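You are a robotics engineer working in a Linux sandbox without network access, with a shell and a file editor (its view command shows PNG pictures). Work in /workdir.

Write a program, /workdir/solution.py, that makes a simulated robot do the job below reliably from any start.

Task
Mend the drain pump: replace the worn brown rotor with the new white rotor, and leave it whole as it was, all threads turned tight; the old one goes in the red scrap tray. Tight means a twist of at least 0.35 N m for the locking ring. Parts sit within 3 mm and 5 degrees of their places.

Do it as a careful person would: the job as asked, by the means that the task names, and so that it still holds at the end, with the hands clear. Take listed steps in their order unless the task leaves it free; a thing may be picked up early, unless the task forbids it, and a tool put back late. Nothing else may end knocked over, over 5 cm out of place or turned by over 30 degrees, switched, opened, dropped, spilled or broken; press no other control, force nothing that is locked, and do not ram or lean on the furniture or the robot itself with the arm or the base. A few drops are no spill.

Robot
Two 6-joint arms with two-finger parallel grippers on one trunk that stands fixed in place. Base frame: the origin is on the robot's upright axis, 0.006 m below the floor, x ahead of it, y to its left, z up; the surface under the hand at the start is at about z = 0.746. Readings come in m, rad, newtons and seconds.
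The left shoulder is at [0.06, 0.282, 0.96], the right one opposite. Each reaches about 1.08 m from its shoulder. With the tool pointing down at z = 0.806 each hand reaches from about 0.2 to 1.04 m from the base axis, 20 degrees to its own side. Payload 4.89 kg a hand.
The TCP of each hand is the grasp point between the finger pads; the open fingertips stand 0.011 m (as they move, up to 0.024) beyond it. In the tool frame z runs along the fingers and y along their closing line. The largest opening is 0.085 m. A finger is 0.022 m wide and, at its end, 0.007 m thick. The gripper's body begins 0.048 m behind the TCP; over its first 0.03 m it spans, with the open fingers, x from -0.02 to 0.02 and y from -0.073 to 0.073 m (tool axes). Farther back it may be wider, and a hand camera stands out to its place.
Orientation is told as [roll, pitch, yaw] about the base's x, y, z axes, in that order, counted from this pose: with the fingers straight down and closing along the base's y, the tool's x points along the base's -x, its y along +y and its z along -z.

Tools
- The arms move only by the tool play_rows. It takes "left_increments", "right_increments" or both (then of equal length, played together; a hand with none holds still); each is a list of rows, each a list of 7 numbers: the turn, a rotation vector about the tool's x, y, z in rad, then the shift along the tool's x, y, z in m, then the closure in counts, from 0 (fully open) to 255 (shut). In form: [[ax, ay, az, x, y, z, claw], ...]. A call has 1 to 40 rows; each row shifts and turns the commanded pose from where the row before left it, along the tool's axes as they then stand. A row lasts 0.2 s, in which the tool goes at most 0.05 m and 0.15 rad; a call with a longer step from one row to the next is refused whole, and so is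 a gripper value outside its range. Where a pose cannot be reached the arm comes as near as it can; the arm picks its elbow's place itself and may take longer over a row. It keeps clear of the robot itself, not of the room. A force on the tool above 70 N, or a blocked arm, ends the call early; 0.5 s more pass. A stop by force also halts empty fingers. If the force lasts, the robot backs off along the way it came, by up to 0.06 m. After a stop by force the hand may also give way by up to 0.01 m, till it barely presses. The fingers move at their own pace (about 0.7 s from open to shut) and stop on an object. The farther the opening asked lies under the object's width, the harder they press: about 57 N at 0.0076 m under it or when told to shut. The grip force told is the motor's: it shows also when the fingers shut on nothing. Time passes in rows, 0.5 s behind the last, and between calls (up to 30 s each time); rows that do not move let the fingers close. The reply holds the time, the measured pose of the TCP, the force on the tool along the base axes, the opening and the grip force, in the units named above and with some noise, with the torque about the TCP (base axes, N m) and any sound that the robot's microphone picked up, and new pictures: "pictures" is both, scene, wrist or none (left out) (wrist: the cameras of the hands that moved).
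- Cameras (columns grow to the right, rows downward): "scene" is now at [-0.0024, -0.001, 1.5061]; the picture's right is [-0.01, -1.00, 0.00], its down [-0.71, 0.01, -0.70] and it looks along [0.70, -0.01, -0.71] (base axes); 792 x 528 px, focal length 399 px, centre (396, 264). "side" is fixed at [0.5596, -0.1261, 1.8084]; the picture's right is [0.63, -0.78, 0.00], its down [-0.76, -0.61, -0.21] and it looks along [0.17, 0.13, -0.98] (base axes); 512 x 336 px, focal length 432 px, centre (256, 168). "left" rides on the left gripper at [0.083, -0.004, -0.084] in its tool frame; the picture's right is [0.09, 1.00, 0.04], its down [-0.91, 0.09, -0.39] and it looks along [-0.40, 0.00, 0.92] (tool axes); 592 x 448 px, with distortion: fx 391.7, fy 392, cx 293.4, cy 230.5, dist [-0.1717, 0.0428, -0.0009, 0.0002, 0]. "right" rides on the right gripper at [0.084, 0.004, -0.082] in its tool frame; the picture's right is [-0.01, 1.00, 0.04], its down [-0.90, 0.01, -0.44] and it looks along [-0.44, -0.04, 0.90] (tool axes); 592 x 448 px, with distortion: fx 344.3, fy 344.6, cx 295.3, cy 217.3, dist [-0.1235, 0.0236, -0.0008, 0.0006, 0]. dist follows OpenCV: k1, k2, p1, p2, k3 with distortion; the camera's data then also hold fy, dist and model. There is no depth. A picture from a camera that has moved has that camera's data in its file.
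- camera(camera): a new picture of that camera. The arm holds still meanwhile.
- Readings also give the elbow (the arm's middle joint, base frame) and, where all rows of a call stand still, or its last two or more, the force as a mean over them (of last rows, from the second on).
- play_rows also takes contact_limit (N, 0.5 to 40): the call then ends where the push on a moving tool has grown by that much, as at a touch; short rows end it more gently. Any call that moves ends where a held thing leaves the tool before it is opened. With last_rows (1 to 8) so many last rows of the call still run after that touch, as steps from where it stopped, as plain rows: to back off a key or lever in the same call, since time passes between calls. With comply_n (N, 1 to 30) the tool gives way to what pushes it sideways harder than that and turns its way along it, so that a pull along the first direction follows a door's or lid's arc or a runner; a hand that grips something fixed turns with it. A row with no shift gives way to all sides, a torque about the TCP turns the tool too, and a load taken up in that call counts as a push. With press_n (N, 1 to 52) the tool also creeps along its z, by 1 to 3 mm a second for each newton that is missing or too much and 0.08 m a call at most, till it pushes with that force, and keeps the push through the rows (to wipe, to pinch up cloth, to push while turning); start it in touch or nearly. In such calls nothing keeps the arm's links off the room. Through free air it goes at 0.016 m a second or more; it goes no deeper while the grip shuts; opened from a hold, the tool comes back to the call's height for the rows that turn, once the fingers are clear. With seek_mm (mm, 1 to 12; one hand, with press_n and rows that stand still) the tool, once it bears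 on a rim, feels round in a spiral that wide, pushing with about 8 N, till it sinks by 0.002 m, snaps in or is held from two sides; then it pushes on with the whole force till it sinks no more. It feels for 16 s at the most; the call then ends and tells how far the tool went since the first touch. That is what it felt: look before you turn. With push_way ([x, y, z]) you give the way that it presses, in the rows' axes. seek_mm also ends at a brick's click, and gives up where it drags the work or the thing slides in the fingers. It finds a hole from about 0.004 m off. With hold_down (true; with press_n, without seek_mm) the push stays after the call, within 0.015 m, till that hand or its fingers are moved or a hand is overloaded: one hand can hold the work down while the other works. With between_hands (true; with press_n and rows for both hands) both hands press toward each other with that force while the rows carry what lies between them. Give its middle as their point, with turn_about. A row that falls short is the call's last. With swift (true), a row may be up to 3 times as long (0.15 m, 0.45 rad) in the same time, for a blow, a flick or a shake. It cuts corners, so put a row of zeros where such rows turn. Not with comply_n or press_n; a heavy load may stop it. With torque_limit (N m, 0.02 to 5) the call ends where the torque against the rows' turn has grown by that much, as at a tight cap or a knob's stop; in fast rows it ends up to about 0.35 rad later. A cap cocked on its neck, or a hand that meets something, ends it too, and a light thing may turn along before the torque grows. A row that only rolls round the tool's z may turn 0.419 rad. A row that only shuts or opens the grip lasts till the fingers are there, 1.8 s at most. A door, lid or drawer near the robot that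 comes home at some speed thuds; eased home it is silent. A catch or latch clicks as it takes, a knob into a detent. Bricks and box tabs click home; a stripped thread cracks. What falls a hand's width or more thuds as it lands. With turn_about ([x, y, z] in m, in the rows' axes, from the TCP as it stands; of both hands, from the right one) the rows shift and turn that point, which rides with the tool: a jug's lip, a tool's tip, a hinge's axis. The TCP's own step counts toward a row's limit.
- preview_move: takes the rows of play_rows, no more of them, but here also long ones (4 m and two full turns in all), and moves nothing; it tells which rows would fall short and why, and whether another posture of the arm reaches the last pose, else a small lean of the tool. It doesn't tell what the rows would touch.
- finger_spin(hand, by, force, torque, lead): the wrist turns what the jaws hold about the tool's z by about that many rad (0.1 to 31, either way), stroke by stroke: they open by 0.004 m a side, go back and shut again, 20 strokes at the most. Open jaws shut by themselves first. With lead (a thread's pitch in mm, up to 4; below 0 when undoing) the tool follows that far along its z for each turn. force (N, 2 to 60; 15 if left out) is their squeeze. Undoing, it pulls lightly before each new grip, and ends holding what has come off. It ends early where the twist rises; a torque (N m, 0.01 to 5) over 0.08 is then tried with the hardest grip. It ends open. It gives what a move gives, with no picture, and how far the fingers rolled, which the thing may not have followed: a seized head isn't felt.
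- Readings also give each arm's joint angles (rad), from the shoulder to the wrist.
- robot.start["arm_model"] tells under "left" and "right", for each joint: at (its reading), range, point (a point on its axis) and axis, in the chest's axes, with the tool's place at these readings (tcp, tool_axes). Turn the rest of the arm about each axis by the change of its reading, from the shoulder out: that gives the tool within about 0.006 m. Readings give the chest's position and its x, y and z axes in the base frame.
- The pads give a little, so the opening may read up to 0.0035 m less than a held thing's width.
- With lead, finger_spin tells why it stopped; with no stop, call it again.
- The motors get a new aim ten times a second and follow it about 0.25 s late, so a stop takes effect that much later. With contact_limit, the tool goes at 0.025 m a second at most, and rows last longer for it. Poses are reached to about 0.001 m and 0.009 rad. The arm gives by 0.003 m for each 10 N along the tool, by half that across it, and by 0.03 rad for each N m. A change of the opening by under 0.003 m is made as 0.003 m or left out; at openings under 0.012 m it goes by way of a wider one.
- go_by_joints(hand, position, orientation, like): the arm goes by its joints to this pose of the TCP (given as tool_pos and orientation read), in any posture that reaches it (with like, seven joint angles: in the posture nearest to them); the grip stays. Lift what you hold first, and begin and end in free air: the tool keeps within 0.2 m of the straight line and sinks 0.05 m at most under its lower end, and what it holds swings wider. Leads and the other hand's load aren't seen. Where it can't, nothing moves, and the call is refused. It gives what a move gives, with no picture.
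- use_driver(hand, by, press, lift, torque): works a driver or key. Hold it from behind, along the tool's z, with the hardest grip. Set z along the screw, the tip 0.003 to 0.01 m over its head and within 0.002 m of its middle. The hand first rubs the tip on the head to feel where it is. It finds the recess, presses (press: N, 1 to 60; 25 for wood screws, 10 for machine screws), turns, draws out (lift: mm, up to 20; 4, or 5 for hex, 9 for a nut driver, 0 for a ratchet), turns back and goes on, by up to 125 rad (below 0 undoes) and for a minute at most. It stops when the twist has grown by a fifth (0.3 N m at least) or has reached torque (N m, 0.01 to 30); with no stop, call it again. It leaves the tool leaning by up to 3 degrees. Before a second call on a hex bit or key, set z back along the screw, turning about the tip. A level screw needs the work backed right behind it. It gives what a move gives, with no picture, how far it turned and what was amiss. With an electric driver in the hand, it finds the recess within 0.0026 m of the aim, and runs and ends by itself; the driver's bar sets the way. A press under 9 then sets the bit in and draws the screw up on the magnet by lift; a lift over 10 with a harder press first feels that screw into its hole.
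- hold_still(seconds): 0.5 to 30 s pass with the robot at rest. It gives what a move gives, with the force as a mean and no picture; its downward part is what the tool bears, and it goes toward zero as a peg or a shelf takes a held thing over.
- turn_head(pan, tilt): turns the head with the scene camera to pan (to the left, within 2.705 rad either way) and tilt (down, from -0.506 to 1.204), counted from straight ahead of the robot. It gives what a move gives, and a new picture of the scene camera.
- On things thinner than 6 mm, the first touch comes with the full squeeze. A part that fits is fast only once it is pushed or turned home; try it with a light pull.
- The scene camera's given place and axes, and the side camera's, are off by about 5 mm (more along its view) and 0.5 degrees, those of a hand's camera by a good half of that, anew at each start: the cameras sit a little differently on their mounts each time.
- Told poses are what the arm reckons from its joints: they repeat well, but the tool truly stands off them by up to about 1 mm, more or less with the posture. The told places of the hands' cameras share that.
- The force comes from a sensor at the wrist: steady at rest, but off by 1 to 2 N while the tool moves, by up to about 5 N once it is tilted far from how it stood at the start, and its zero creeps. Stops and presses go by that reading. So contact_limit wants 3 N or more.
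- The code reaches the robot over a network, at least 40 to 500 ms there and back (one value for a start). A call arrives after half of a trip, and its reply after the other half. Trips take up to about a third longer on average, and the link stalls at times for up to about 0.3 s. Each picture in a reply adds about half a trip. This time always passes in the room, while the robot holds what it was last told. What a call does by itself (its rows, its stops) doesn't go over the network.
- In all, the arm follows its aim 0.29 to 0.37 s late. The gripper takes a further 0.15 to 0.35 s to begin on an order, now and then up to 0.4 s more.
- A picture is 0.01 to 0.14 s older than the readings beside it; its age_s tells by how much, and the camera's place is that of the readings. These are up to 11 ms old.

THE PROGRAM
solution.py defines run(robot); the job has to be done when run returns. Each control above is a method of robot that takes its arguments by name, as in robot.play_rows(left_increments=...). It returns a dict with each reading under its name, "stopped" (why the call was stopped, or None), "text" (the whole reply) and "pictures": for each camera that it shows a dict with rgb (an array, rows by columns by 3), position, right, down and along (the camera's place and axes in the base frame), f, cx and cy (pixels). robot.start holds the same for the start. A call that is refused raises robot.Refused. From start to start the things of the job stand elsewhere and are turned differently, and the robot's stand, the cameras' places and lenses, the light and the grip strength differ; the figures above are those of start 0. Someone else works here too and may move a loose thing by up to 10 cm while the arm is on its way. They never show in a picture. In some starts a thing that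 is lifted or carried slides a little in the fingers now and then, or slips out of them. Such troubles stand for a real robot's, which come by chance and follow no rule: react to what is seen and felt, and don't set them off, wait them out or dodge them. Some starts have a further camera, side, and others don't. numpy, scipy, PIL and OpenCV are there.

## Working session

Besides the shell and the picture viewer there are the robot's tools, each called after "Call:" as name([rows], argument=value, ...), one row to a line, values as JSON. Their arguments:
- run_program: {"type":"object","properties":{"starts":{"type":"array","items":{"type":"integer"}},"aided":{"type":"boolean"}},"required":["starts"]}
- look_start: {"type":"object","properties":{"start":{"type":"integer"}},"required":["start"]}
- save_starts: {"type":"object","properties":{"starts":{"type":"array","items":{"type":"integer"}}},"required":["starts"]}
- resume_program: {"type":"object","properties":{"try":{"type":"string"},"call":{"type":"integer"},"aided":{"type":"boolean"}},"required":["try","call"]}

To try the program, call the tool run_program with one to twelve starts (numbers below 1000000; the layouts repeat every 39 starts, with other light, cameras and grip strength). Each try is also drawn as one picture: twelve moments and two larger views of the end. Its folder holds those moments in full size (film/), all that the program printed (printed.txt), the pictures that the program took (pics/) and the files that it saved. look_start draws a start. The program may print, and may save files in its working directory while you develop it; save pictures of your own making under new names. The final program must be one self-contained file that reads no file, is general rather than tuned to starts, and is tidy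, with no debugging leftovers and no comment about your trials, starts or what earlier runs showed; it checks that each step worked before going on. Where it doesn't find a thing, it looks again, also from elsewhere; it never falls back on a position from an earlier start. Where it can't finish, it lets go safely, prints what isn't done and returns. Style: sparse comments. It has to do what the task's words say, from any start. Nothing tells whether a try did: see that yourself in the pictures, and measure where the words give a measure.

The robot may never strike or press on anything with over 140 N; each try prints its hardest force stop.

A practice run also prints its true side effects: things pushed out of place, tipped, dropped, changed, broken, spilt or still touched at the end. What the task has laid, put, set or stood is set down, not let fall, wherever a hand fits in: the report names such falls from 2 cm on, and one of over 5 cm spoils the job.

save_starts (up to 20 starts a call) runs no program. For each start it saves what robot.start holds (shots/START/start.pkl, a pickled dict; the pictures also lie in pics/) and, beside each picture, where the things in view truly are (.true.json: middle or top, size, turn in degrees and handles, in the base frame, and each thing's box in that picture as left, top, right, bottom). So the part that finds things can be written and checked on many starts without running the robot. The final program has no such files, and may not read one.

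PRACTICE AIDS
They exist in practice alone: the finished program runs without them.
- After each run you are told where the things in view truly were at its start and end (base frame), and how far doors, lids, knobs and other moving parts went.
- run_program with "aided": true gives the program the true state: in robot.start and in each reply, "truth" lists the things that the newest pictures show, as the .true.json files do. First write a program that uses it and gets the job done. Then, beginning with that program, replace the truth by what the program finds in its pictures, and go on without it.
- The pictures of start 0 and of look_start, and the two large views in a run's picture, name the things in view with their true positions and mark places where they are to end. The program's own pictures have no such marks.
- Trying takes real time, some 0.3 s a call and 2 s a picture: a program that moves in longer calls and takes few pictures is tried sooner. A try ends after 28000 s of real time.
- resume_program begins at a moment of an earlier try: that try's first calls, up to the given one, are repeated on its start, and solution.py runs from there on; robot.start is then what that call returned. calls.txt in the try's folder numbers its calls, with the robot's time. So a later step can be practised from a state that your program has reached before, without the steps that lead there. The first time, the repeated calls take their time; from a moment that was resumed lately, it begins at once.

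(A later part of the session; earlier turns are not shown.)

```bash
cd /workdir && ls && wc -l src/*.py dev/*.py && cat src/a_vision.py
```

```text
dev
pics
runs
shots
solution.py
src
start0
tmp
   373 src/a_vision.py
   238 src/b_find.py
   169 src/c_arm.py
   630 src/d_job.py
    75 dev/debug.py
    15 dev/extra.py
    67 dev/lib0.py
    16 dev/mont.py
    38 dev/shape.py
  1410 dev/sol.py
     3 dev/sub.py
    47 dev/vt.py
  3081 total
"""Replace the rotor of the drain pump.

One arm does the job. Ring, cover and rotors are bodies of revolution; they are found by
fitting their outlines to the hand camera's pictures, and they are seated by touch.
"""
from contextlib import suppress
from dataclasses import dataclass, replace
from itertools import islice

import cv2
import numpy as np
from scipy.spatial.transform import Rotation

UP = np.array([0.0, 0.0, 1.0])
POINTING_DOWN = np.diag([-1.0, 1.0, -1.0])
FULL_OPENING = 0.085
SHUT = 255
ROUGH_TABLE_HEIGHT = 0.746
TRAY_SIZE = np.array([0.114, 0.134, 0.028])

# Shapes as stacked tubes (inner radius, outer radius, bottom, top). These and the lengths
# below are in the kit's own unit, about a millimetre, which is measured on the spot.
SHAPES = {
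    "ring": np.array([[25.6, 29.15, 0, 11], [19, 29.15, 11, 17.15]]),
    "cover": np.array([[17, 20, 0, 6.1], [10.3, 25, 6.1, 8.9], [10.3, 18.4, 8.9, 14.3],
                       [10.3, 13.65, 14.3, 44.5]]),
    "new rotor": np.array([[0, 9.25, 0, 28.4], [0, 16.8, 28.4, 30.8], [0, 5, 30.8, 42], [0, 7, 42, 57]]),
    "housing": np.array([[10.5, 17.6, -41, -18.4], [10.5, 25.1, -18.4, -13], [20.4, 25.1, -13, 6.1]]),
}
SHAPES["old rotor"] = SHAPES["new rotor"]
# Heights count from the foot of the seated cover.
SEATS = {"ring": -2.0, "cover": 0.0, "old rotor": -39.2, "new rotor": -39.2}
BOARD_TOP, TABLE_TOP = -70.8, -83.0
# Spans along the board, across it and upward.
FIXTURES = {
    "board": ((-233, 233), (-71, 152), (-100, BOARD_TOP)),
    "cradle": ((-46, 46), (-42, 80), (-100, -49)),
    "coil": ((-29, 29), (28, 67), (-100, -34)),
    "outlet": ((0, 54), (-9, 9), (-25, -5)),
    "holder": ((124, 168), (-26, 18), (-100, -51)),
}
# Grips from the top and from the foot: the part's width there, and how far the fingers may go.
GRIPS = {"ring": ((58, 2.5), (58, 14.7)), "cover": ((26, 20), (50, 16)),
         "old rotor": ((14, 46.5), (19, 22)), "new rotor": ((14, 46.5), (19, 22))}
# How high over its seat a part is clear of the pump, and from where on it is a close fit.
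ENTRIES = {"ring": 47, "cover": 19, "new rotor": 47}
CATCHES = {"ring": 13, "cover": 7, "new rotor": 29}
PITCH, THREAD_LENGTH = 0.002, 6.0
TWIST_NEEDED, TWIST_AIM = 0.35, 0.6
CLEAR_MATCH, FAIR_MATCH = 0.5, 0.35


def unit(v):
    return np.asarray(v, float) / np.linalg.norm(v, axis=-1, keepdims=True)


def turn(vector):
    return Rotation.from_rotvec(vector).as_matrix()


def turn_vector(matrix):
    return Rotation.from_matrix(matrix).as_rotvec()


def wrap(angle):
    return (angle + np.pi) % (2 * np.pi) - np.pi


def angle_between(a, b):
    return np.arccos(np.clip(a @ b, -1, 1))


def across(axis):
    first = unit(np.cross([0, 1, 0] if abs(axis[2]) > 0.7 else UP, axis))
    return first, np.cross(axis, first)


def finger_length(width):
    """How far the fingertips stand beyond the TCP at this opening."""
    return np.sqrt(0.0575 ** 2 - (width / 2 - 0.0055) ** 2) - 0.033


@dataclass(frozen=True, eq=False)
class Part:
    name: str
    foot: np.ndarray
    axis: np.ndarray
    scale: float

    @property
    def tubes(self):
        return SHAPES[self.name] * self.scale

    @property
    def length(self):
        return self.tubes[-1, 3]

    @property
    def radius(self):
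        return self.tubes[:, 1].max()

    @property
    def middle(self):
        return self.foot + self.axis * self.length / 2

    @property
    def tilt(self):
        return angle_between(self.axis, UP)

    @property
    def lowest(self):
        ends = self.tubes[:, 2:] * self.axis[2] - self.tubes[:, 1:2] * np.sin(self.tilt)
        return self.foot[2] + ends.min()

    def at(self, height):
        return self.foot + self.axis * height * self.scale

    def shifted(self, shift):
        return replace(self, foot=self.foot + shift)

    def moved(self, position, axes):
        return replace(self, foot=position + axes @ self.foot, axis=axes @ self.axis)

    def seen_from(self, position, axes):
        return self.moved(-axes.T @ position, axes.T)

    def cylindrical(self, points):
        offset = points - self.foot
        z = offset @ self.axis
        return np.sqrt(np.maximum(np.einsum("...i,...i", offset, offset) - z ** 2, 0)), z

    def distance(self, points):
        r, z = self.cylindrical(points)
        _, outer, bottom, top = self.tubes.T[:, :, None]
        beyond = np.array([r - outer, np.maximum(bottom - z, z - top)])
        return (np.linalg.norm(np.maximum(beyond, 0), axis=0) + np.minimum(beyond.max(0), 0)).min(0)

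    def contains(self, points, margin=0.0):
        r, z = self.cylindrical(points)
        inside = np.zeros(z.shape, bool)
        for inner, outer, bottom, top in self.tubes:
            inside |= ((r >= inner - margin) & (r < outer + margin)
                       & (z > bottom - margin) & (z < top + margin))
        return inside

    def outline(self, eye, spacing):
        """Points on the rims and on the flanks as seen from eye, with their tangents."""
        offset = eye - self.foot
        offset = offset - (offset @ self.axis) * self.axis + 1e-9
        front = unit(offset)
        side = np.cross(self.axis, front)
        points, tangents = [], []
        rims = [(r, z, wall) for tube in self.tubes for wall, r in enumerate(tube[:2]) if r
                for z in tube[2:]]
        for r, z, _ in (rim for rim in rims if rims.count(rim) == 1):
            t = np.linspace(0, 2 * np.pi, int(2 * np.pi * r / spacing), endpoint=False)[:, None]
            points.append(z * self.axis + r * (np.cos(t) * front + np.sin(t) * side))
            tangents.append(np.cos(t) * side - np.sin(t) * front)
        for _, r, bottom, top in self.tubes:
            near = r / np.linalg.norm(offset)
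            z = np.arange(bottom + spacing / 2, top, spacing)[:, None]
            for sign in (-1, 1) if near < 0.9 else ():
                points.append(z * self.axis + r * (near * front + sign * np.sqrt(1 - near ** 2) * side))
                tangents.append(np.tile(self.axis, (len(z), 1)))
        return self.foot + np.vstack(points), np.vstack(tangents)


class View:
    """A picture with its camera. hand is the tool's (position, axes, opening), if it rides on one."""

    def __init__(self, picture, hand=None, mount=None, cast=None):
        self.rgb = cv2.GaussianBlur(np.asarray(picture["rgb"], np.float32), (0, 0), 0.7)
        self.focal = np.array([picture["f"], picture.get("fy", picture["f"])], float)
        self.centre = np.array([picture["cx"], picture["cy"]]) - 0.5
        self.dist = np.array(picture.get("dist", np.zeros(5)), float)
        self.told_eye = np.array(picture["position"], float)
        self.told_axes = np.array([picture[k] for k in ("right", "down", "along")], float).T
        self.eye, self.axes, self.hand = self.told_eye, self.told_axes, hand
        self.clear = np.ones(self.rgb.shape[:2], np.float32)
        if hand:
            self.remount(np.r_[self.mount_offset(), 0, 0, 0] if mount is None else mount)
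            self.mask_fingers()
        logs = np.log(self.rgb + 6)
        self.tint = np.dstack([logs[..., 0] - logs[..., 1], logs[..., 2] - logs[..., 1],
                               np.log(self.rgb.mean(2) + 6)])
        self.cast = self.colour_cast() if cast is None else cast
        self.tint[..., :2] -= self.cast
        tone = np.sqrt((self.rgb + 6) / (self.rgb.mean() + 6))
        self.slopes = [cv2.Scharr(tone, cv2.CV_32F, *order) / 32 for order in ((1, 0), (0, 1))]
        self.grain = max(np.median(np.linalg.norm(self.slopes[0], axis=2)), 0.003)

    def remount(self, mount):
        """Correct the camera's place by a shift and a turn about the TCP, in the tool's axes."""
        position, axes, _ = self.hand
        twist = turn(axes @ mount[3:])
        self.mount = mount
        self.eye = position + twist @ (self.told_eye + axes @ mount[:3] - position)
        self.axes = twist @ self.told_axes

    def squash(self, ratio):
        """See things as narrowed by this ratio along the fingers' closing line."""
        position, axes, _ = self.hand
        narrowing = axes @ np.diag([1, ratio, 1]) @ axes.T
        self.eye = position + np.linalg.solve(narrowing, self.eye - position)
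        self.axes = narrowing @ self.axes

    def mount_offset(self):
        """How far the camera sits off its told place, judged by the edges of the finger pads."""
        position, axes, width = self.hand
        tip, half = finger_length(width), width / 2
        # Each mark is a point on an edge and the way to its lighter side.
        marks = np.array([mark for t in np.linspace(0, 1, 12) for mark in (
            (0.011, half + 0.0013, tip - 0.005 - 0.028 * t, 0, 1, 0),
            (0.011, half + 0.0066, tip - 0.012 - 0.021 * t, 0, -1, 0),
            (-0.011, half, tip - 0.005 - 0.028 * t, -1, -0.5, 0),
            (0.016 * t - 0.008, half, tip, 0, -1, 1))])
        points, ways = np.hsplit(np.vstack([marks, marks * [1, -1, 1, 1, -1, 1]]), 2)
        grey, offset = self.rgb.mean(2), np.zeros(3)
        for step, aside in ((0.001, 0.001), (0.0001, 0.0003)):
            offsets = offset + step * (np.indices((23, 23, 23)).reshape(3, -1).T - 11)
            light, dark = (sample(grey, self.project(position + (side - offsets[:, None]) @ axes.T))
                           for side in (points + aside * ways, points - aside * ways))
            offset = offsets[np.minimum((light - dark) / (light + dark + 1), 0.3).mean(1).argmax()]
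        return offset

    def colour_cast(self):
        """The tint of what ought to be grey: the finger pads, or else most of the room."""
        if not self.hand:
            return np.median(self.tint[..., :2], axis=(0, 1))
        position, axes, width = self.hand
        pads = np.array([(x, sign * width / 2, finger_length(width) - z) for sign in (-1, 1)
                         for x in (-0.006, 0, 0.006, 0.011) for z in np.arange(0.008, 0.036, 0.002)])
        return np.median(sample(self.tint, self.project(position + pads @ axes.T))[:, :2], axis=0)

    def mask_fingers(self):
        position, axes, width = self.hand
        tip, half = finger_length(width), width / 2
        blocks = [(0.012, half - 0.0005, half + 0.009, tip - 0.04, tip + 0.001),
                  (0.014, half + 0.005, half + 0.018, tip - 0.045, tip - 0.005),
                  (0.02, half - 0.002, 0.078, -0.07, tip - 0.038),
                  (0.03, -0.01, 0.078, -0.07, -0.048)]
        for sign in (-1, 1):
            for x, y0, y1, z0, z1 in blocks:
                corners = np.array([(a, sign * b, c) for a in (-x, x) for b in (y0, y1) for c in (z0, z1)])
                pixels = self.project(position + corners @ axes.T).round().astype(np.int32)
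                cv2.fillConvexPoly(self.clear, cv2.convexHull(pixels), 0)

    def project(self, points):
        seen = (points - self.eye) @ self.axes
        depth = np.maximum(seen[..., 2], 0.01)
        x, y = np.clip(seen[..., 0] / depth, -2, 2), np.clip(seen[..., 1] / depth, -2, 2)
        k1, k2, p1, p2, k3 = self.dist
        rr = np.minimum(x * x + y * y, 2.5)
        radial = 1 + rr * (k1 + rr * (k2 + rr * k3))
        bent = np.stack([x * radial + 2 * p1 * x * y + p2 * (rr + 2 * x * x),
                         y * radial + 2 * p2 * x * y + p1 * (rr + 2 * y * y)], -1)
        return bent * self.focal + self.centre

    def on_level(self, pixels, height):
        flat = ((np.asarray(pixels, float) - self.centre) / self.focal).reshape(-1, 1, 2)
        flat = cv2.undistortPointsIter(flat, np.eye(3), self.dist, None, None, (3, 30, 1e-9))[:, 0]
        rays = np.c_[flat, np.ones(len(flat))] @ self.axes.T
        points = self.eye + rays * (height - self.eye[2]) / np.minimum(rays[:, 2:], -1e-3)
        return points.reshape(np.shape(pixels)[:-1] + (3,))

    def pixel_size(self, point):
        return np.linalg.norm(point - self.eye) / self.focal[0]

    def hidden(self, points, parts):
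        steps = np.r_[np.geomspace(0.0006, 0.008, 9), np.arange(0.01, 0.085, 0.002)]
        way = points[:, None] + unit(self.eye - points)[:, None] * steps[:, None]
        behind = sample(self.clear, self.project(points)) < 0.99
        for part in parts:
            behind |= part.contains(way, -0.0001).any(1)
        return behind

    def edges(self, part, others=(), spacing=4.0, creases=True):
        """The visible points of the part's outline, and their normals in the picture."""
        points, tangents = part.outline(self.eye, spacing * self.pixel_size(part.middle))
        shown = ~self.hidden(points, [part, *others])
        if not creases:
            rays = unit(points - self.eye)
            aside = 0.0004 * unit(np.cross(rays, tangents) + 1e-12)
            behind = rays[:, None] * np.array([0.001, 0.002, 0.004, 0.007, 0.011, 0.016, 0.022])[:, None]
            shown &= ~np.all([part.contains(side[:, None] + behind).any(1)
                              for side in (points + aside, points - aside)], axis=0)
        points, tangents = points[shown], tangents[shown]
        along = unit(self.project(points + 1e-4 * tangents) - self.project(points) + 1e-12)
        return points, along[:, ::-1] * [1, -1]

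    def contrast(self, pixels, normals):
        """How strong an edge with this normal is at these pixels, in multiples of the grain."""
        dx, dy = (sample(slope, pixels) for slope in self.slopes)
        nx, ny = normals[..., :1], normals[..., 1:]
        over = np.linalg.norm(dx * nx + dy * ny, axis=-1)
        along = np.linalg.norm(dy * nx - dx * ny, axis=-1)
        return np.maximum(over - along, 0) / self.grain

    def nearest_edges(self, points, normals, reach):
        """For each outline point: where its edge lies in the picture, and how sure that is."""
        pixels = self.project(points)
        steps = np.arange(-reach - 1, reach + 1.1, 0.5)
        strength = self.contrast(pixels[:, None] + normals[:, None] * steps[:, None], normals[:, None])
        before, here, after = strength[:, :-4], strength[:, 2:-2], strength[:, 4:]
        peak = (here > before) & (here > after) & (here >= strength[:, 1:-3]) & (here >= strength[:, 3:-1])
        sure = peak * here ** 2 / (here ** 2 + 25)
        best = np.arange(len(points)), (sure * np.exp(-(steps[2:-2] / reach) ** 2)).argmax(1)
        bend = np.maximum(2 * here[best] - before[best] - after[best], 1e-6)
        offset = steps[2:-2][best[1]] + np.clip((after[best] - before[best]) / bend / 2, -0.5, 0.5)
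        return pixels + normals * offset[:, None], sure[best]


def sample(image, pixels):
    flat = np.asarray(pixels, np.float32).reshape(-1, 2)
    padded = np.zeros((len(flat) // 256 + 1, 256, 2), np.float32)
    padded.reshape(-1, 2)[:len(flat)] = flat
    values = cv2.remap(image, padded, None, cv2.INTER_LINEAR)
    return values.reshape((-1,) + image.shape[2:])[:len(flat)].reshape(pixels.shape[:-1] + image.shape[2:])


def fit(parts, views, shifts, turns=(), others=(), calibrate=False, reaches=(6, 4, 3, 2, 2, 1.5)):
    """Move the parts till their outlines lie on the pictures' edges.

    shifts and turns are the ways in which each part may move, each as long as its likely size.
    With calibrate, the kit's unit and the camera's place on its mount are fitted as well.
    """
    ways = np.array([[*s, 0, 0, 0] for s in shifts] + [[0, 0, 0, *t] for t in turns], float)
    mount = views[0].mount
    values = np.zeros(len(parts) * len(ways) + 7 * calibrate)

    def posed(values):
        grow = 1 + 0.05 * values[-1] if calibrate else 1.0
        for view in views if calibrate else ():
            view.remount(mount + values[-7:-1] * np.repeat([0.00005, 0.006], 3))
        moved = []
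        for part, own in zip(parts, values[:len(parts) * len(ways)].reshape(len(parts), -1) @ ways):
            matrix = grow * turn(own[3:])
            foot = part.middle + own[:3] + matrix @ (part.foot - part.middle)
            moved.append((Part(part.name, foot, unit(matrix @ part.axis), part.scale * grow), matrix))
        return moved

    def misses(values, matches):
        moved = posed(values)
        return np.concatenate([
            ((view.project(moved[i][0].foot + own @ moved[i][1].T) - found) * normals).sum(1)
            for view, i, own, normals, found, _ in matches])

    for reach in reaches:
        moved, matches = posed(values), []
        for view in views:
            for i, (part, matrix) in enumerate(moved):
                points, normals = view.edges(part, [p for p, _ in moved if p is not part] + list(others))
                own = (points - part.foot) @ np.linalg.inv(matrix).T
                matches.append((view, i, own, normals, *view.nearest_edges(points, normals, reach)))
        sure = np.concatenate([match[-1] for match in matches])
        miss = misses(values, matches)
        slopes = np.array([misses(values + d, matches) - miss for d in 1e-3 * np.eye(len(values))]) / 1e-3
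        step = np.zeros(len(values))
        for _ in range(5):
            weighted = slopes * sure / (1 + ((miss + step @ slopes) * 3 / reach) ** 2) / reach ** 2
            step = -np.linalg.solve(weighted @ slopes.T + np.eye(len(values)), weighted @ miss + values)
        values = values + step
    return [part for part, _ in posed(values)]


def edge_score(part, views, others=()):
    """The share of the part's visible outline that the pictures bear out."""
    scores = []
    for view in views:
        points, normals = view.edges(part, others, creases=False)
        found, sure = view.nearest_edges(points, normals, 1.5)
        scores.extend(sure * np.exp(-((found - view.project(points)) ** 2).sum(1) / 2))
    return sum(scores) / max(len(scores), 25 * len(views))
```

```bash
cd /workdir && cat src/b_find.py && cat src/c_arm.py
```

```text
def ramp(value, low, high):
    return np.clip((value - low) / (high - low), 0, 1).astype(np.float32)


def blueness(view):
    red, blue = view.tint[..., 0], view.tint[..., 1]
    return ramp(blue, 0.17, 0.33) * ramp(blue - red, 0.4, 0.65) * view.clear


def redness(view):
    red, blue = view.tint[..., 0], view.tint[..., 1]
    return ramp(red + 0.4 * blue, 0.4, 0.55) * view.clear


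def woodness(view):
    red, blue = view.tint[..., 0], view.tint[..., 1]
    return ramp(red, -0.02, 0.1) * ramp(red - blue, 0.2, 0.4) * view.clear


def brownness(view):
    """Brown is the tint of the wood, but darker."""
    wood, light = woodness(view) * (1 - redness(view)), view.tint[..., 2]
    usual = np.percentile(light[wood > 0.5], 70) if wood.mean() > 0.05 else light.max()
    return wood * ramp(light - usual, -0.2, -0.4)


class Palette:
    """The tints (log red/green, log blue/green, log brightness) of things in the present light."""

    def __init__(self):
        self.tints = {}

    def learn(self, name, views, points):
        seen = [sample(view.tint, pixels)[sample(view.clear, pixels) > 0.99]
                for view, own in zip(views, points) for pixels in [view.project(own)]]
        self.tints[name] = np.median(np.vstack(seen), axis=0)

    def likeness(self, name, view):
        if name == "ring":
            return blueness(view)
        if name == "old rotor":
            return woodness(view) * (1 - redness(view))
        own = self.tints[name]
        rivals = [tint[:2] for other, tint in self.tints.items()
                  if other != name and {name, other} != {"cover", "new rotor"}]
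        rivals += [own[:2] + [0.7, 0.15], own[:2] + [-0.4, 0.5]]
        if name != "table":
            rivals.append((self.tints["table"][:2] + self.tints["wood"][:2]) / 2)
        like = view.clear * ramp(view.tint[..., 2] - own[2], -1.05, -0.75)
        for rival in rivals:
            way = rival - own[:2]
            like = np.minimum(like, ramp((view.tint[..., :2] - own[:2]) @ way / (way @ way), 0.7, 0.35))
        return like

    def darkness(self, view):
        return ramp(view.tint[..., 2] - self.tints["table"][2], -0.3, -0.65)


def square(middle, first, second, cell, count):
    steps = np.arange(-count, count + 1) * cell
    return middle + steps[None, :, None] * first + steps[:, None, None] * second


def level_square(middle, cell, count):
    return square(middle, *np.eye(3)[:2], cell, count)


def surface(part, view, grid):
    """Along the sight lines through grid: the first point hit, and where it is coloured or black."""
    way = grid[..., None, :] + unit(grid - view.eye)[..., None, :] * np.arange(-0.036, 0.036, 0.0015)[:, None]
    inside = part.contains(way)
    points = np.take_along_axis(way, inside.argmax(-1)[..., None, None], -2)[..., 0, :]
    magnet = ((points - part.foot) @ part.axis < part.tubes[0, 3]) & ("rotor" in part.name)
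    return points, inside.any(-1) & ~magnet, inside.any(-1) & magnet


def shown_surface(part, view, others):
    grid = square(part.middle, *across(unit(part.middle - view.eye)), 0.002, 19)
    points, coloured, _ = surface(part, view, grid)
    return points[coloured][~view.hidden(points[coloured], others)]


def align(part, views, colours):
    """Slide the part's silhouette onto the patch of its colour. Gives the overlap and the part."""
    cell, count, slack = 0.002, 20, 10
    weights, total, overlaps = 1e-3 * np.eye(3), 1e-3 * part.middle, []
    for view, (like, dark) in zip(views, colours):
        grid = square(part.middle, *across(unit(part.middle - view.eye)), cell, count + slack)
        _, coloured, black = surface(part, view, grid[slack:-slack, slack:-slack])
        coloured, black, pixels = coloured.astype(np.float32), black.astype(np.float32), view.project(grid)
        near = cv2.dilate(coloured, np.ones((9, 9))) - coloured
        within, spilt, black_seen = (cv2.matchTemplate(sample(image, pixels), mask, cv2.TM_CCORR)
                                     for image, mask in ((like, coloured), (like, near), (dark, black)))
        overlap = (within + black_seen) / (coloured.sum() + black.sum() + spilt)
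        row, column = np.unravel_index(overlap.argmax(), overlap.shape)
        ray = unit(grid[row + count, column + count] - view.eye)
        aside = np.eye(3) - np.outer(ray, ray)
        weights, total = weights + aside, total + aside @ view.eye
        overlaps.append(overlap.max())
    return np.mean(overlaps), part.shifted(np.linalg.solve(weights, total) - part.middle)


def patches(views, likes, middle, span, heights, size):
    """Places about middle where all views show a lone patch of this size, the clearest first."""
    cell = 0.004
    grids = np.array([level_square(np.r_[middle[:2], z], cell, int(span / cell)) for z in heights])
    strength = np.ones(grids.shape[:-1])
    for view, like in zip(views, likes):
        for level, seen in zip(strength, sample(like, view.project(grids))):
            fine, wide = (cv2.GaussianBlur(seen, (0, 0), spread * size / cell) for spread in (0.35, 0.8))
            np.minimum(level, fine - 1.3 * wide, out=level)
    places = []
    while strength.max() > 0.06 and len(places) < 8:
        places.append(grids[np.unravel_index(strength.argmax(), strength.shape)])
        strength[np.linalg.norm((grids - places[-1])[..., :2], axis=-1) < size] = 0
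    return places


def resting_tilts(name):
    """The tilts at which the part lies still on a level top."""
    return np.radians({"ring": (0, 90, 180), "cover": (0, 110, 180)}.get(name, (0, 76, 180)))


def leaning_axes(tilts, step):
    return [np.array([np.sin(tilt) * np.cos(a), np.sin(tilt) * np.sin(a), np.cos(tilt)])
            for tilt in tilts
            for a in np.linspace(0, 2 * np.pi, int(2 * np.pi * np.sin(tilt) / step) + 1, endpoint=False)]


def match_score(part, views, palette, others):
    colour = np.concatenate([
        sample(palette.likeness(part.name, view), view.project(shown_surface(part, view, others)))
        for view in views])
    return edge_score(part, views, others) * min(colour.sum() / max(len(colour), 10) / 0.7, 1)


def refine(part, views, palette, others):
    """The score and the fitted part. A part that looks level is taken to be level."""
    free, = fit([part], views, 0.005 * np.eye(3), 0.15 * np.array(across(part.axis)), others)
    results = [(match_score(free, views, palette, others), free)]
    if free.tilt < 0.12:
        level = replace(free, foot=free.middle - UP * free.length / 2, axis=UP)
        level, = fit([level], views, 0.005 * np.eye(3), (), others, reaches=(3, 2, 1.5))
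        results.append((match_score(level, views, palette, others) + 0.025, level))
    return max(results, key=lambda result: result[0])


def recognise(name, place, scale, views, palette, others):
    """The best score and pose for a part that lies somehow at this place."""
    colours = [(palette.likeness(name, view), palette.darkness(view)) for view in views]
    half = SHAPES[name][-1, 3] * scale / 2
    results = [(0, None)]
    for axes in (leaning_axes(resting_tilts(name), 0.35), leaning_axes(np.radians([22, 48, 125, 158]), 0.45)):
        tries = [align(Part(name, place - half * axis, axis, scale), views, colours) for axis in axes]
        tries.sort(key=lambda entry: -entry[0])
        results += [refine(part, views, palette, others) for overlap, part in tries[:4] if overlap > 0.25]
        if max(score for score, _ in results) > CLEAR_MATCH or tries[0][0] < 0.2:
            break
    return max(results, key=lambda result: result[0])


@dataclass(frozen=True, eq=False)
class Box:
    middle: np.ndarray
    axes: np.ndarray
    half: np.ndarray

    def covers(self, points, margin=0.0):
        return (np.abs((points - self.middle) @ self.axes) < self.half + margin)[..., :2].all(-1)

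    def walls(self):
        return [Box(self.middle + sign * self.axes[:, i] * (self.half[i] - 0.003), self.axes,
                    np.where(np.arange(3) == i, 0.003, self.half)) for i in (0, 1) for sign in (-1, 1)]

    def distance(self, points):
        beyond = np.abs((points - self.middle) @ self.axes) - self.half
        return np.linalg.norm(np.maximum(beyond, 0), axis=-1) + np.minimum(beyond.max(-1), 0)


def tray_in(view, middle, foot):
    """The red tray as a box, if the view shows most of it."""
    cell, count, own = 0.003, 130, 31
    grid = level_square(np.r_[middle[:2], foot + 0.8 * TRAY_SIZE[2]], cell, count)
    seen = sample(2 * redness(view) - view.clear, view.project(grid))
    best, tray = 0.5, None
    for axes in turn(UP * np.radians(np.arange(0, 180, 3))[:, None]):
        box = Box(np.zeros(3), axes, TRAY_SIZE / 2)
        mask = box.covers(level_square(box.middle, cell, own)).astype(np.float32)
        _, share, _, (column, row) = cv2.minMaxLoc(cv2.matchTemplate(seen, mask / mask.sum(), cv2.TM_CCORR))
        if share > best:
            best, tray = share, replace(box, middle=np.r_[grid[row + own, column + own, :2], foot + box.half[2]])
    return tray


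class Bench:
    """What is known of the work place. Its origin is the foot of the seated cover."""

    def __init__(self, origin, scale, views):
        self.origin, self.scale = origin, scale
        self.parts, self.tray = {}, None
        self.axes = self.board_axes(views)

    def board_axes(self, views):
        low, high = np.array(FIXTURES["board"]).T[:, :2]
        grid = level_square(np.r_[(low + high) / 2, BOARD_TOP], 8, 34).reshape(-1, 3)
        inset = np.minimum(grid[:, :2] - low, high - grid[:, :2]).min(1)
        grid, sign = grid[np.abs(inset) < 30], np.sign(inset[np.abs(inset) < 30])
        choices = turn(UP * np.radians(np.arange(360))[:, None])
        points = self.origin + self.scale * np.einsum("aij,nj->ani", choices, grid)
        votes = sum(sample(woodness(view) - 0.5 * view.clear, view.project(points)) @ sign for view in views)
        return choices[votes.argmax()]

    def point(self, *local):
        return self.origin + self.axes @ local * self.scale

    def height(self, level):
        return self.origin[2] + level * self.scale

    def seat(self, name):
        return Part(name, self.point(0, 0, SEATS[name]), UP, self.scale)

    def solids(self, without=None):
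        return [Part("housing", self.origin, UP, self.scale),
                *(part for name, part in self.parts.items() if name != without)]

    def boxes(self):
        boxes = [Box(self.point(*np.mean(spans, 1)), self.axes, np.ptp(spans, axis=1) * self.scale / 2)
                 for spans in FIXTURES.values()]
        return boxes + (self.tray.walls() if self.tray else [])

    def distance(self, points, without=None):
        """From each point to the nearest thing. A slope behind the board stands for the leaflet."""
        over = points[:, 2] - self.height(TABLE_TOP)
        behind = (points - self.origin) @ self.axes[:, 1] - 0.175
        gaps = [over, 0.9 * (0.35 * np.minimum(over, 0.35) - behind)]
        return np.min(gaps + [thing.distance(points) for thing in self.boxes() + self.solids(without)], axis=0)


class Hitch(Exception):
    """Something did not go as planned."""


class Arm:
    """A pose is a pair: the TCP's position, and the tool's axes as the columns of a matrix."""

    def __init__(self, robot, side):
        self.robot, self.side = robot, side
        self.claw, self.held_width = 0, None
        self.read(robot.start)
        model = robot.start["arm_model"][side]
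        joints = np.array(model["point"]) + robot.start["chest position"]
        sideways, pointing = np.array(model["axis"][1]), self.axes[:, 2]
        self.shoulder = joints[0]
        self.hand_length = (self.position - joints[5]) @ pointing
        wrist = self.position - self.hand_length * pointing
        self.wrist_length = np.linalg.norm(wrist - joints[5])
        self.wrist_aside = (wrist - self.shoulder) @ sideways
        self.length = np.linalg.norm(np.cross(joints[[3, 4]] - joints[[1, 3]], sideways), axis=1).sum()
        self.roll_limit = model["range"][6][1] - 0.25
        picture = robot.start["pictures"].get(side) or robot.camera(camera=side)["pictures"][side]
        view = View(picture, (*self.pose, self.width))
        self.mount, self.cast = view.mount, view.cast
        self.eye, self.gaze = (view.eye - self.position) @ self.axes, view.axes[:, 2] @ self.axes

    @property
    def pose(self):
        return self.position, self.axes

    def read(self, reply):
        own = {key[len(self.side) + 1:]: value for key, value in reply.items() if key.startswith(self.side)}
        self.position = np.array(own["tool_pos"])
        self.axes = Rotation.from_euler("xyz", own["orientation"]).as_matrix() @ POINTING_DOWN
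        self.width = own["width"]
        self.force = np.array(own.get("mean force", own["ft_force"]))
        self.torque = np.array(own["ft_torque"])

    def wrist(self, position, pointing):
        """The three wrist joints' places, from the hand inward, and the axis of the elbow."""
        outer = position - self.hand_length * pointing
        x, y, _ = outer - self.shoulder
        heading = np.arctan2(y, x) - np.arcsin(np.clip(self.wrist_aside / np.hypot(x, y), -1, 1))
        sideways = np.array([-np.sin(heading), np.cos(heading), 0])
        middle = outer - self.wrist_length * unit(np.cross(pointing, sideways))
        return np.array([outer, middle, middle - self.wrist_aside * sideways]), sideways

    def axes_for(self, position, pointing, roll):
        joints, _ = self.wrist(position, pointing)
        x = turn(pointing * roll) @ unit(joints[1] - joints[0])
        return np.array([x, np.cross(pointing, x), pointing]).T

    def roll(self, position, axes):
        unrolled = self.axes_for(position, axes[:, 2], 0)
        return np.arctan2(axes[:, 0] @ unrolled[:, 1], axes[:, 0] @ unrolled[:, 0])

    def spare_reach(self, position, pointing):
        joints, sideways = self.wrist(position, pointing)
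        stretch = np.linalg.norm(joints[2] - self.shoulder)
        return min(self.length - stretch, stretch - 0.25, 0.82 - abs(pointing @ sideways))

    def reaches(self, position, axes, spare=0.01):
        return (self.spare_reach(position, axes[:, 2]) > spare
                and abs(self.roll(position, axes)) < self.roll_limit + 0.1)

    def path(self, start, goal, pace=0.035):
        """Poses on a straight line, eased at both ends, with the wrist kept inside its range."""
        rolls = self.roll(*start), self.roll(*goal)

        def between(share):
            position = start[0] + share * (goal[0] - start[0])
            pointing = unit(start[1][:, 2] + share * (goal[1][:, 2] - start[1][:, 2]))
            return position, self.axes_for(position, pointing, rolls[0] + share * (rolls[1] - rolls[0]))

        rough = [between(share)[1] for share in np.linspace(0, 1, 7)]
        swing = 6 * max(np.linalg.norm(turn_vector(a.T @ b)) for a, b in zip(rough, rough[1:]))
        count = int(1.5 * max(np.linalg.norm(goal[0] - start[0]) / pace, swing / 0.135)) + 1
        return [between(t * t * (3 - 2 * t)) for t in np.arange(1, count + 1) / count]

    def play(self, steps, **options):
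        """Play rows of (turn, shift). Tells why they were stopped, if they were."""
        steps = np.diff(np.cumsum(steps, axis=0).round(4), axis=0, prepend=0)
        for first in range(0, len(steps), 40):
            rows = [[*map(float, step), self.claw] for step in steps[first:first + 40]]
            reply = self.robot.play_rows(**{self.side + "_increments": rows}, **options)
            self.read(reply)
            if self.held_width and self.width < 0.6 * self.held_width:
                self.held_width = None
                raise Hitch("the part slipped out of the fingers")
            if reply["stopped"]:
                return reply["stopped"]
        return None

    def follow(self, poses, **options):
        steps = [np.r_[turn_vector(axes.T @ next_axes), axes.T @ (next_position - position)]
                 for (position, axes), (next_position, next_axes) in zip([self.pose, *poses], poses)]
        stop = self.play(steps + [np.zeros(6)], **options)
        if stop:
            raise Hitch(stop)

    def move(self, pose, pace=0.035, **options):
        self.follow(self.path(self.pose, pose, pace), **options)

    def trim(self, pose):
        """Take out what is left of the error. The arm's aim moves by whole millimetres."""
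        for _ in range(3):
            shift, twist = pose[0] - self.position, turn_vector(pose[1] @ self.axes.T)
            shift, twist = shift * (np.abs(shift) > 0.00065), twist * (np.abs(twist) > 0.0065)
            if not (shift.any() or twist.any()):
                return
            self.move((self.position + shift, turn(twist) @ self.axes), 0.005)

    def slide(self, shift, pace, **options):
        count = int(np.linalg.norm(shift) / pace) + 1
        return self.play([np.r_[0, 0, 0, self.axes.T @ shift / count]] * count, **options)

    def feel(self, shift, pace=0.0012):
        """Go gently by shift. Tells whether something was touched."""
        return bool(self.slide(shift, pace, contact_limit=4))

    def seek(self):
        self.play([np.zeros(6)] * 5, press_n=7, seek_mm=4, push_way=(-UP @ self.axes).tolist())

    def spin(self, angle, pace, pitch=0.0, **options):
        count = int(abs(angle) / pace) + 1
        return self.play([np.array([0, 0, 1, 0, 0, pitch / (2 * np.pi)]) * angle / count] * count, **options)

    def rest(self, rows=3):
        self.play([np.zeros(6)] * rows)

    def open(self, width=FULL_OPENING):
        self.held_width = None
        claw = int(np.clip(SHUT * (1 - width / FULL_OPENING), 0, SHUT))
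        if claw != self.claw:
            self.claw = claw
            self.rest(1)

    def shut(self, width):
        self.claw = SHUT
        self.rest(1)
        if self.width > width + 0.004:
            self.rest()
        if abs(self.width - width) > 0.004:
            found = self.width
            self.open(max(width, found) + 0.02)
            raise Hitch(f"the fingers closed on {found:.3f} m instead of {width:.3f} m")
        self.held_width = self.width

    def picture(self):
        picture = self.robot.camera(camera=self.side)["pictures"][self.side]
        return View(picture, (*self.pose, self.width), self.mount, self.cast)

    def balls(self, pose, width):
        """The hand, its camera and the wrist as balls: their middles and radii."""
        tip, half = finger_length(width), width / 2
        finger = [(x, half + 0.0035, tip - z, 0.0038) for x in (-0.008, 0, 0.008) for z in (0.003, 0.009)]
        finger += [(x, half + 0.0075, tip - z, 0.0075) for x in (-0.005, 0.005) for z in (0.014, 0.024, 0.034)]
        finger += [(0, half + 0.016, tip - 0.05, 0.018), (0, half / 2 + 0.032, -0.062, 0.023)]
        own = np.array([(x, sign * y, z, r) for x, y, z, r in finger for sign in (-1, 1)]
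                       + [(0, y, -0.1, 0.04) for y in (-0.025, 0.025)]
                       + [(0, 0, -0.068, 0.02), (0, 0, -0.17, 0.045), (*self.eye, 0.035)])
        joints, _ = self.wrist(pose[0], pose[1][:, 2])
        return np.vstack([pose[0] + own[:, :3] @ pose[1].T, joints]), np.r_[own[:, 3], [0.07] * 3]

    def stow(self):
        position = self.shoulder * [1, 1.05, 1] + [0.34, 0, 0.15]
        self.move((position, self.axes_for(position, -UP, 0)))
```

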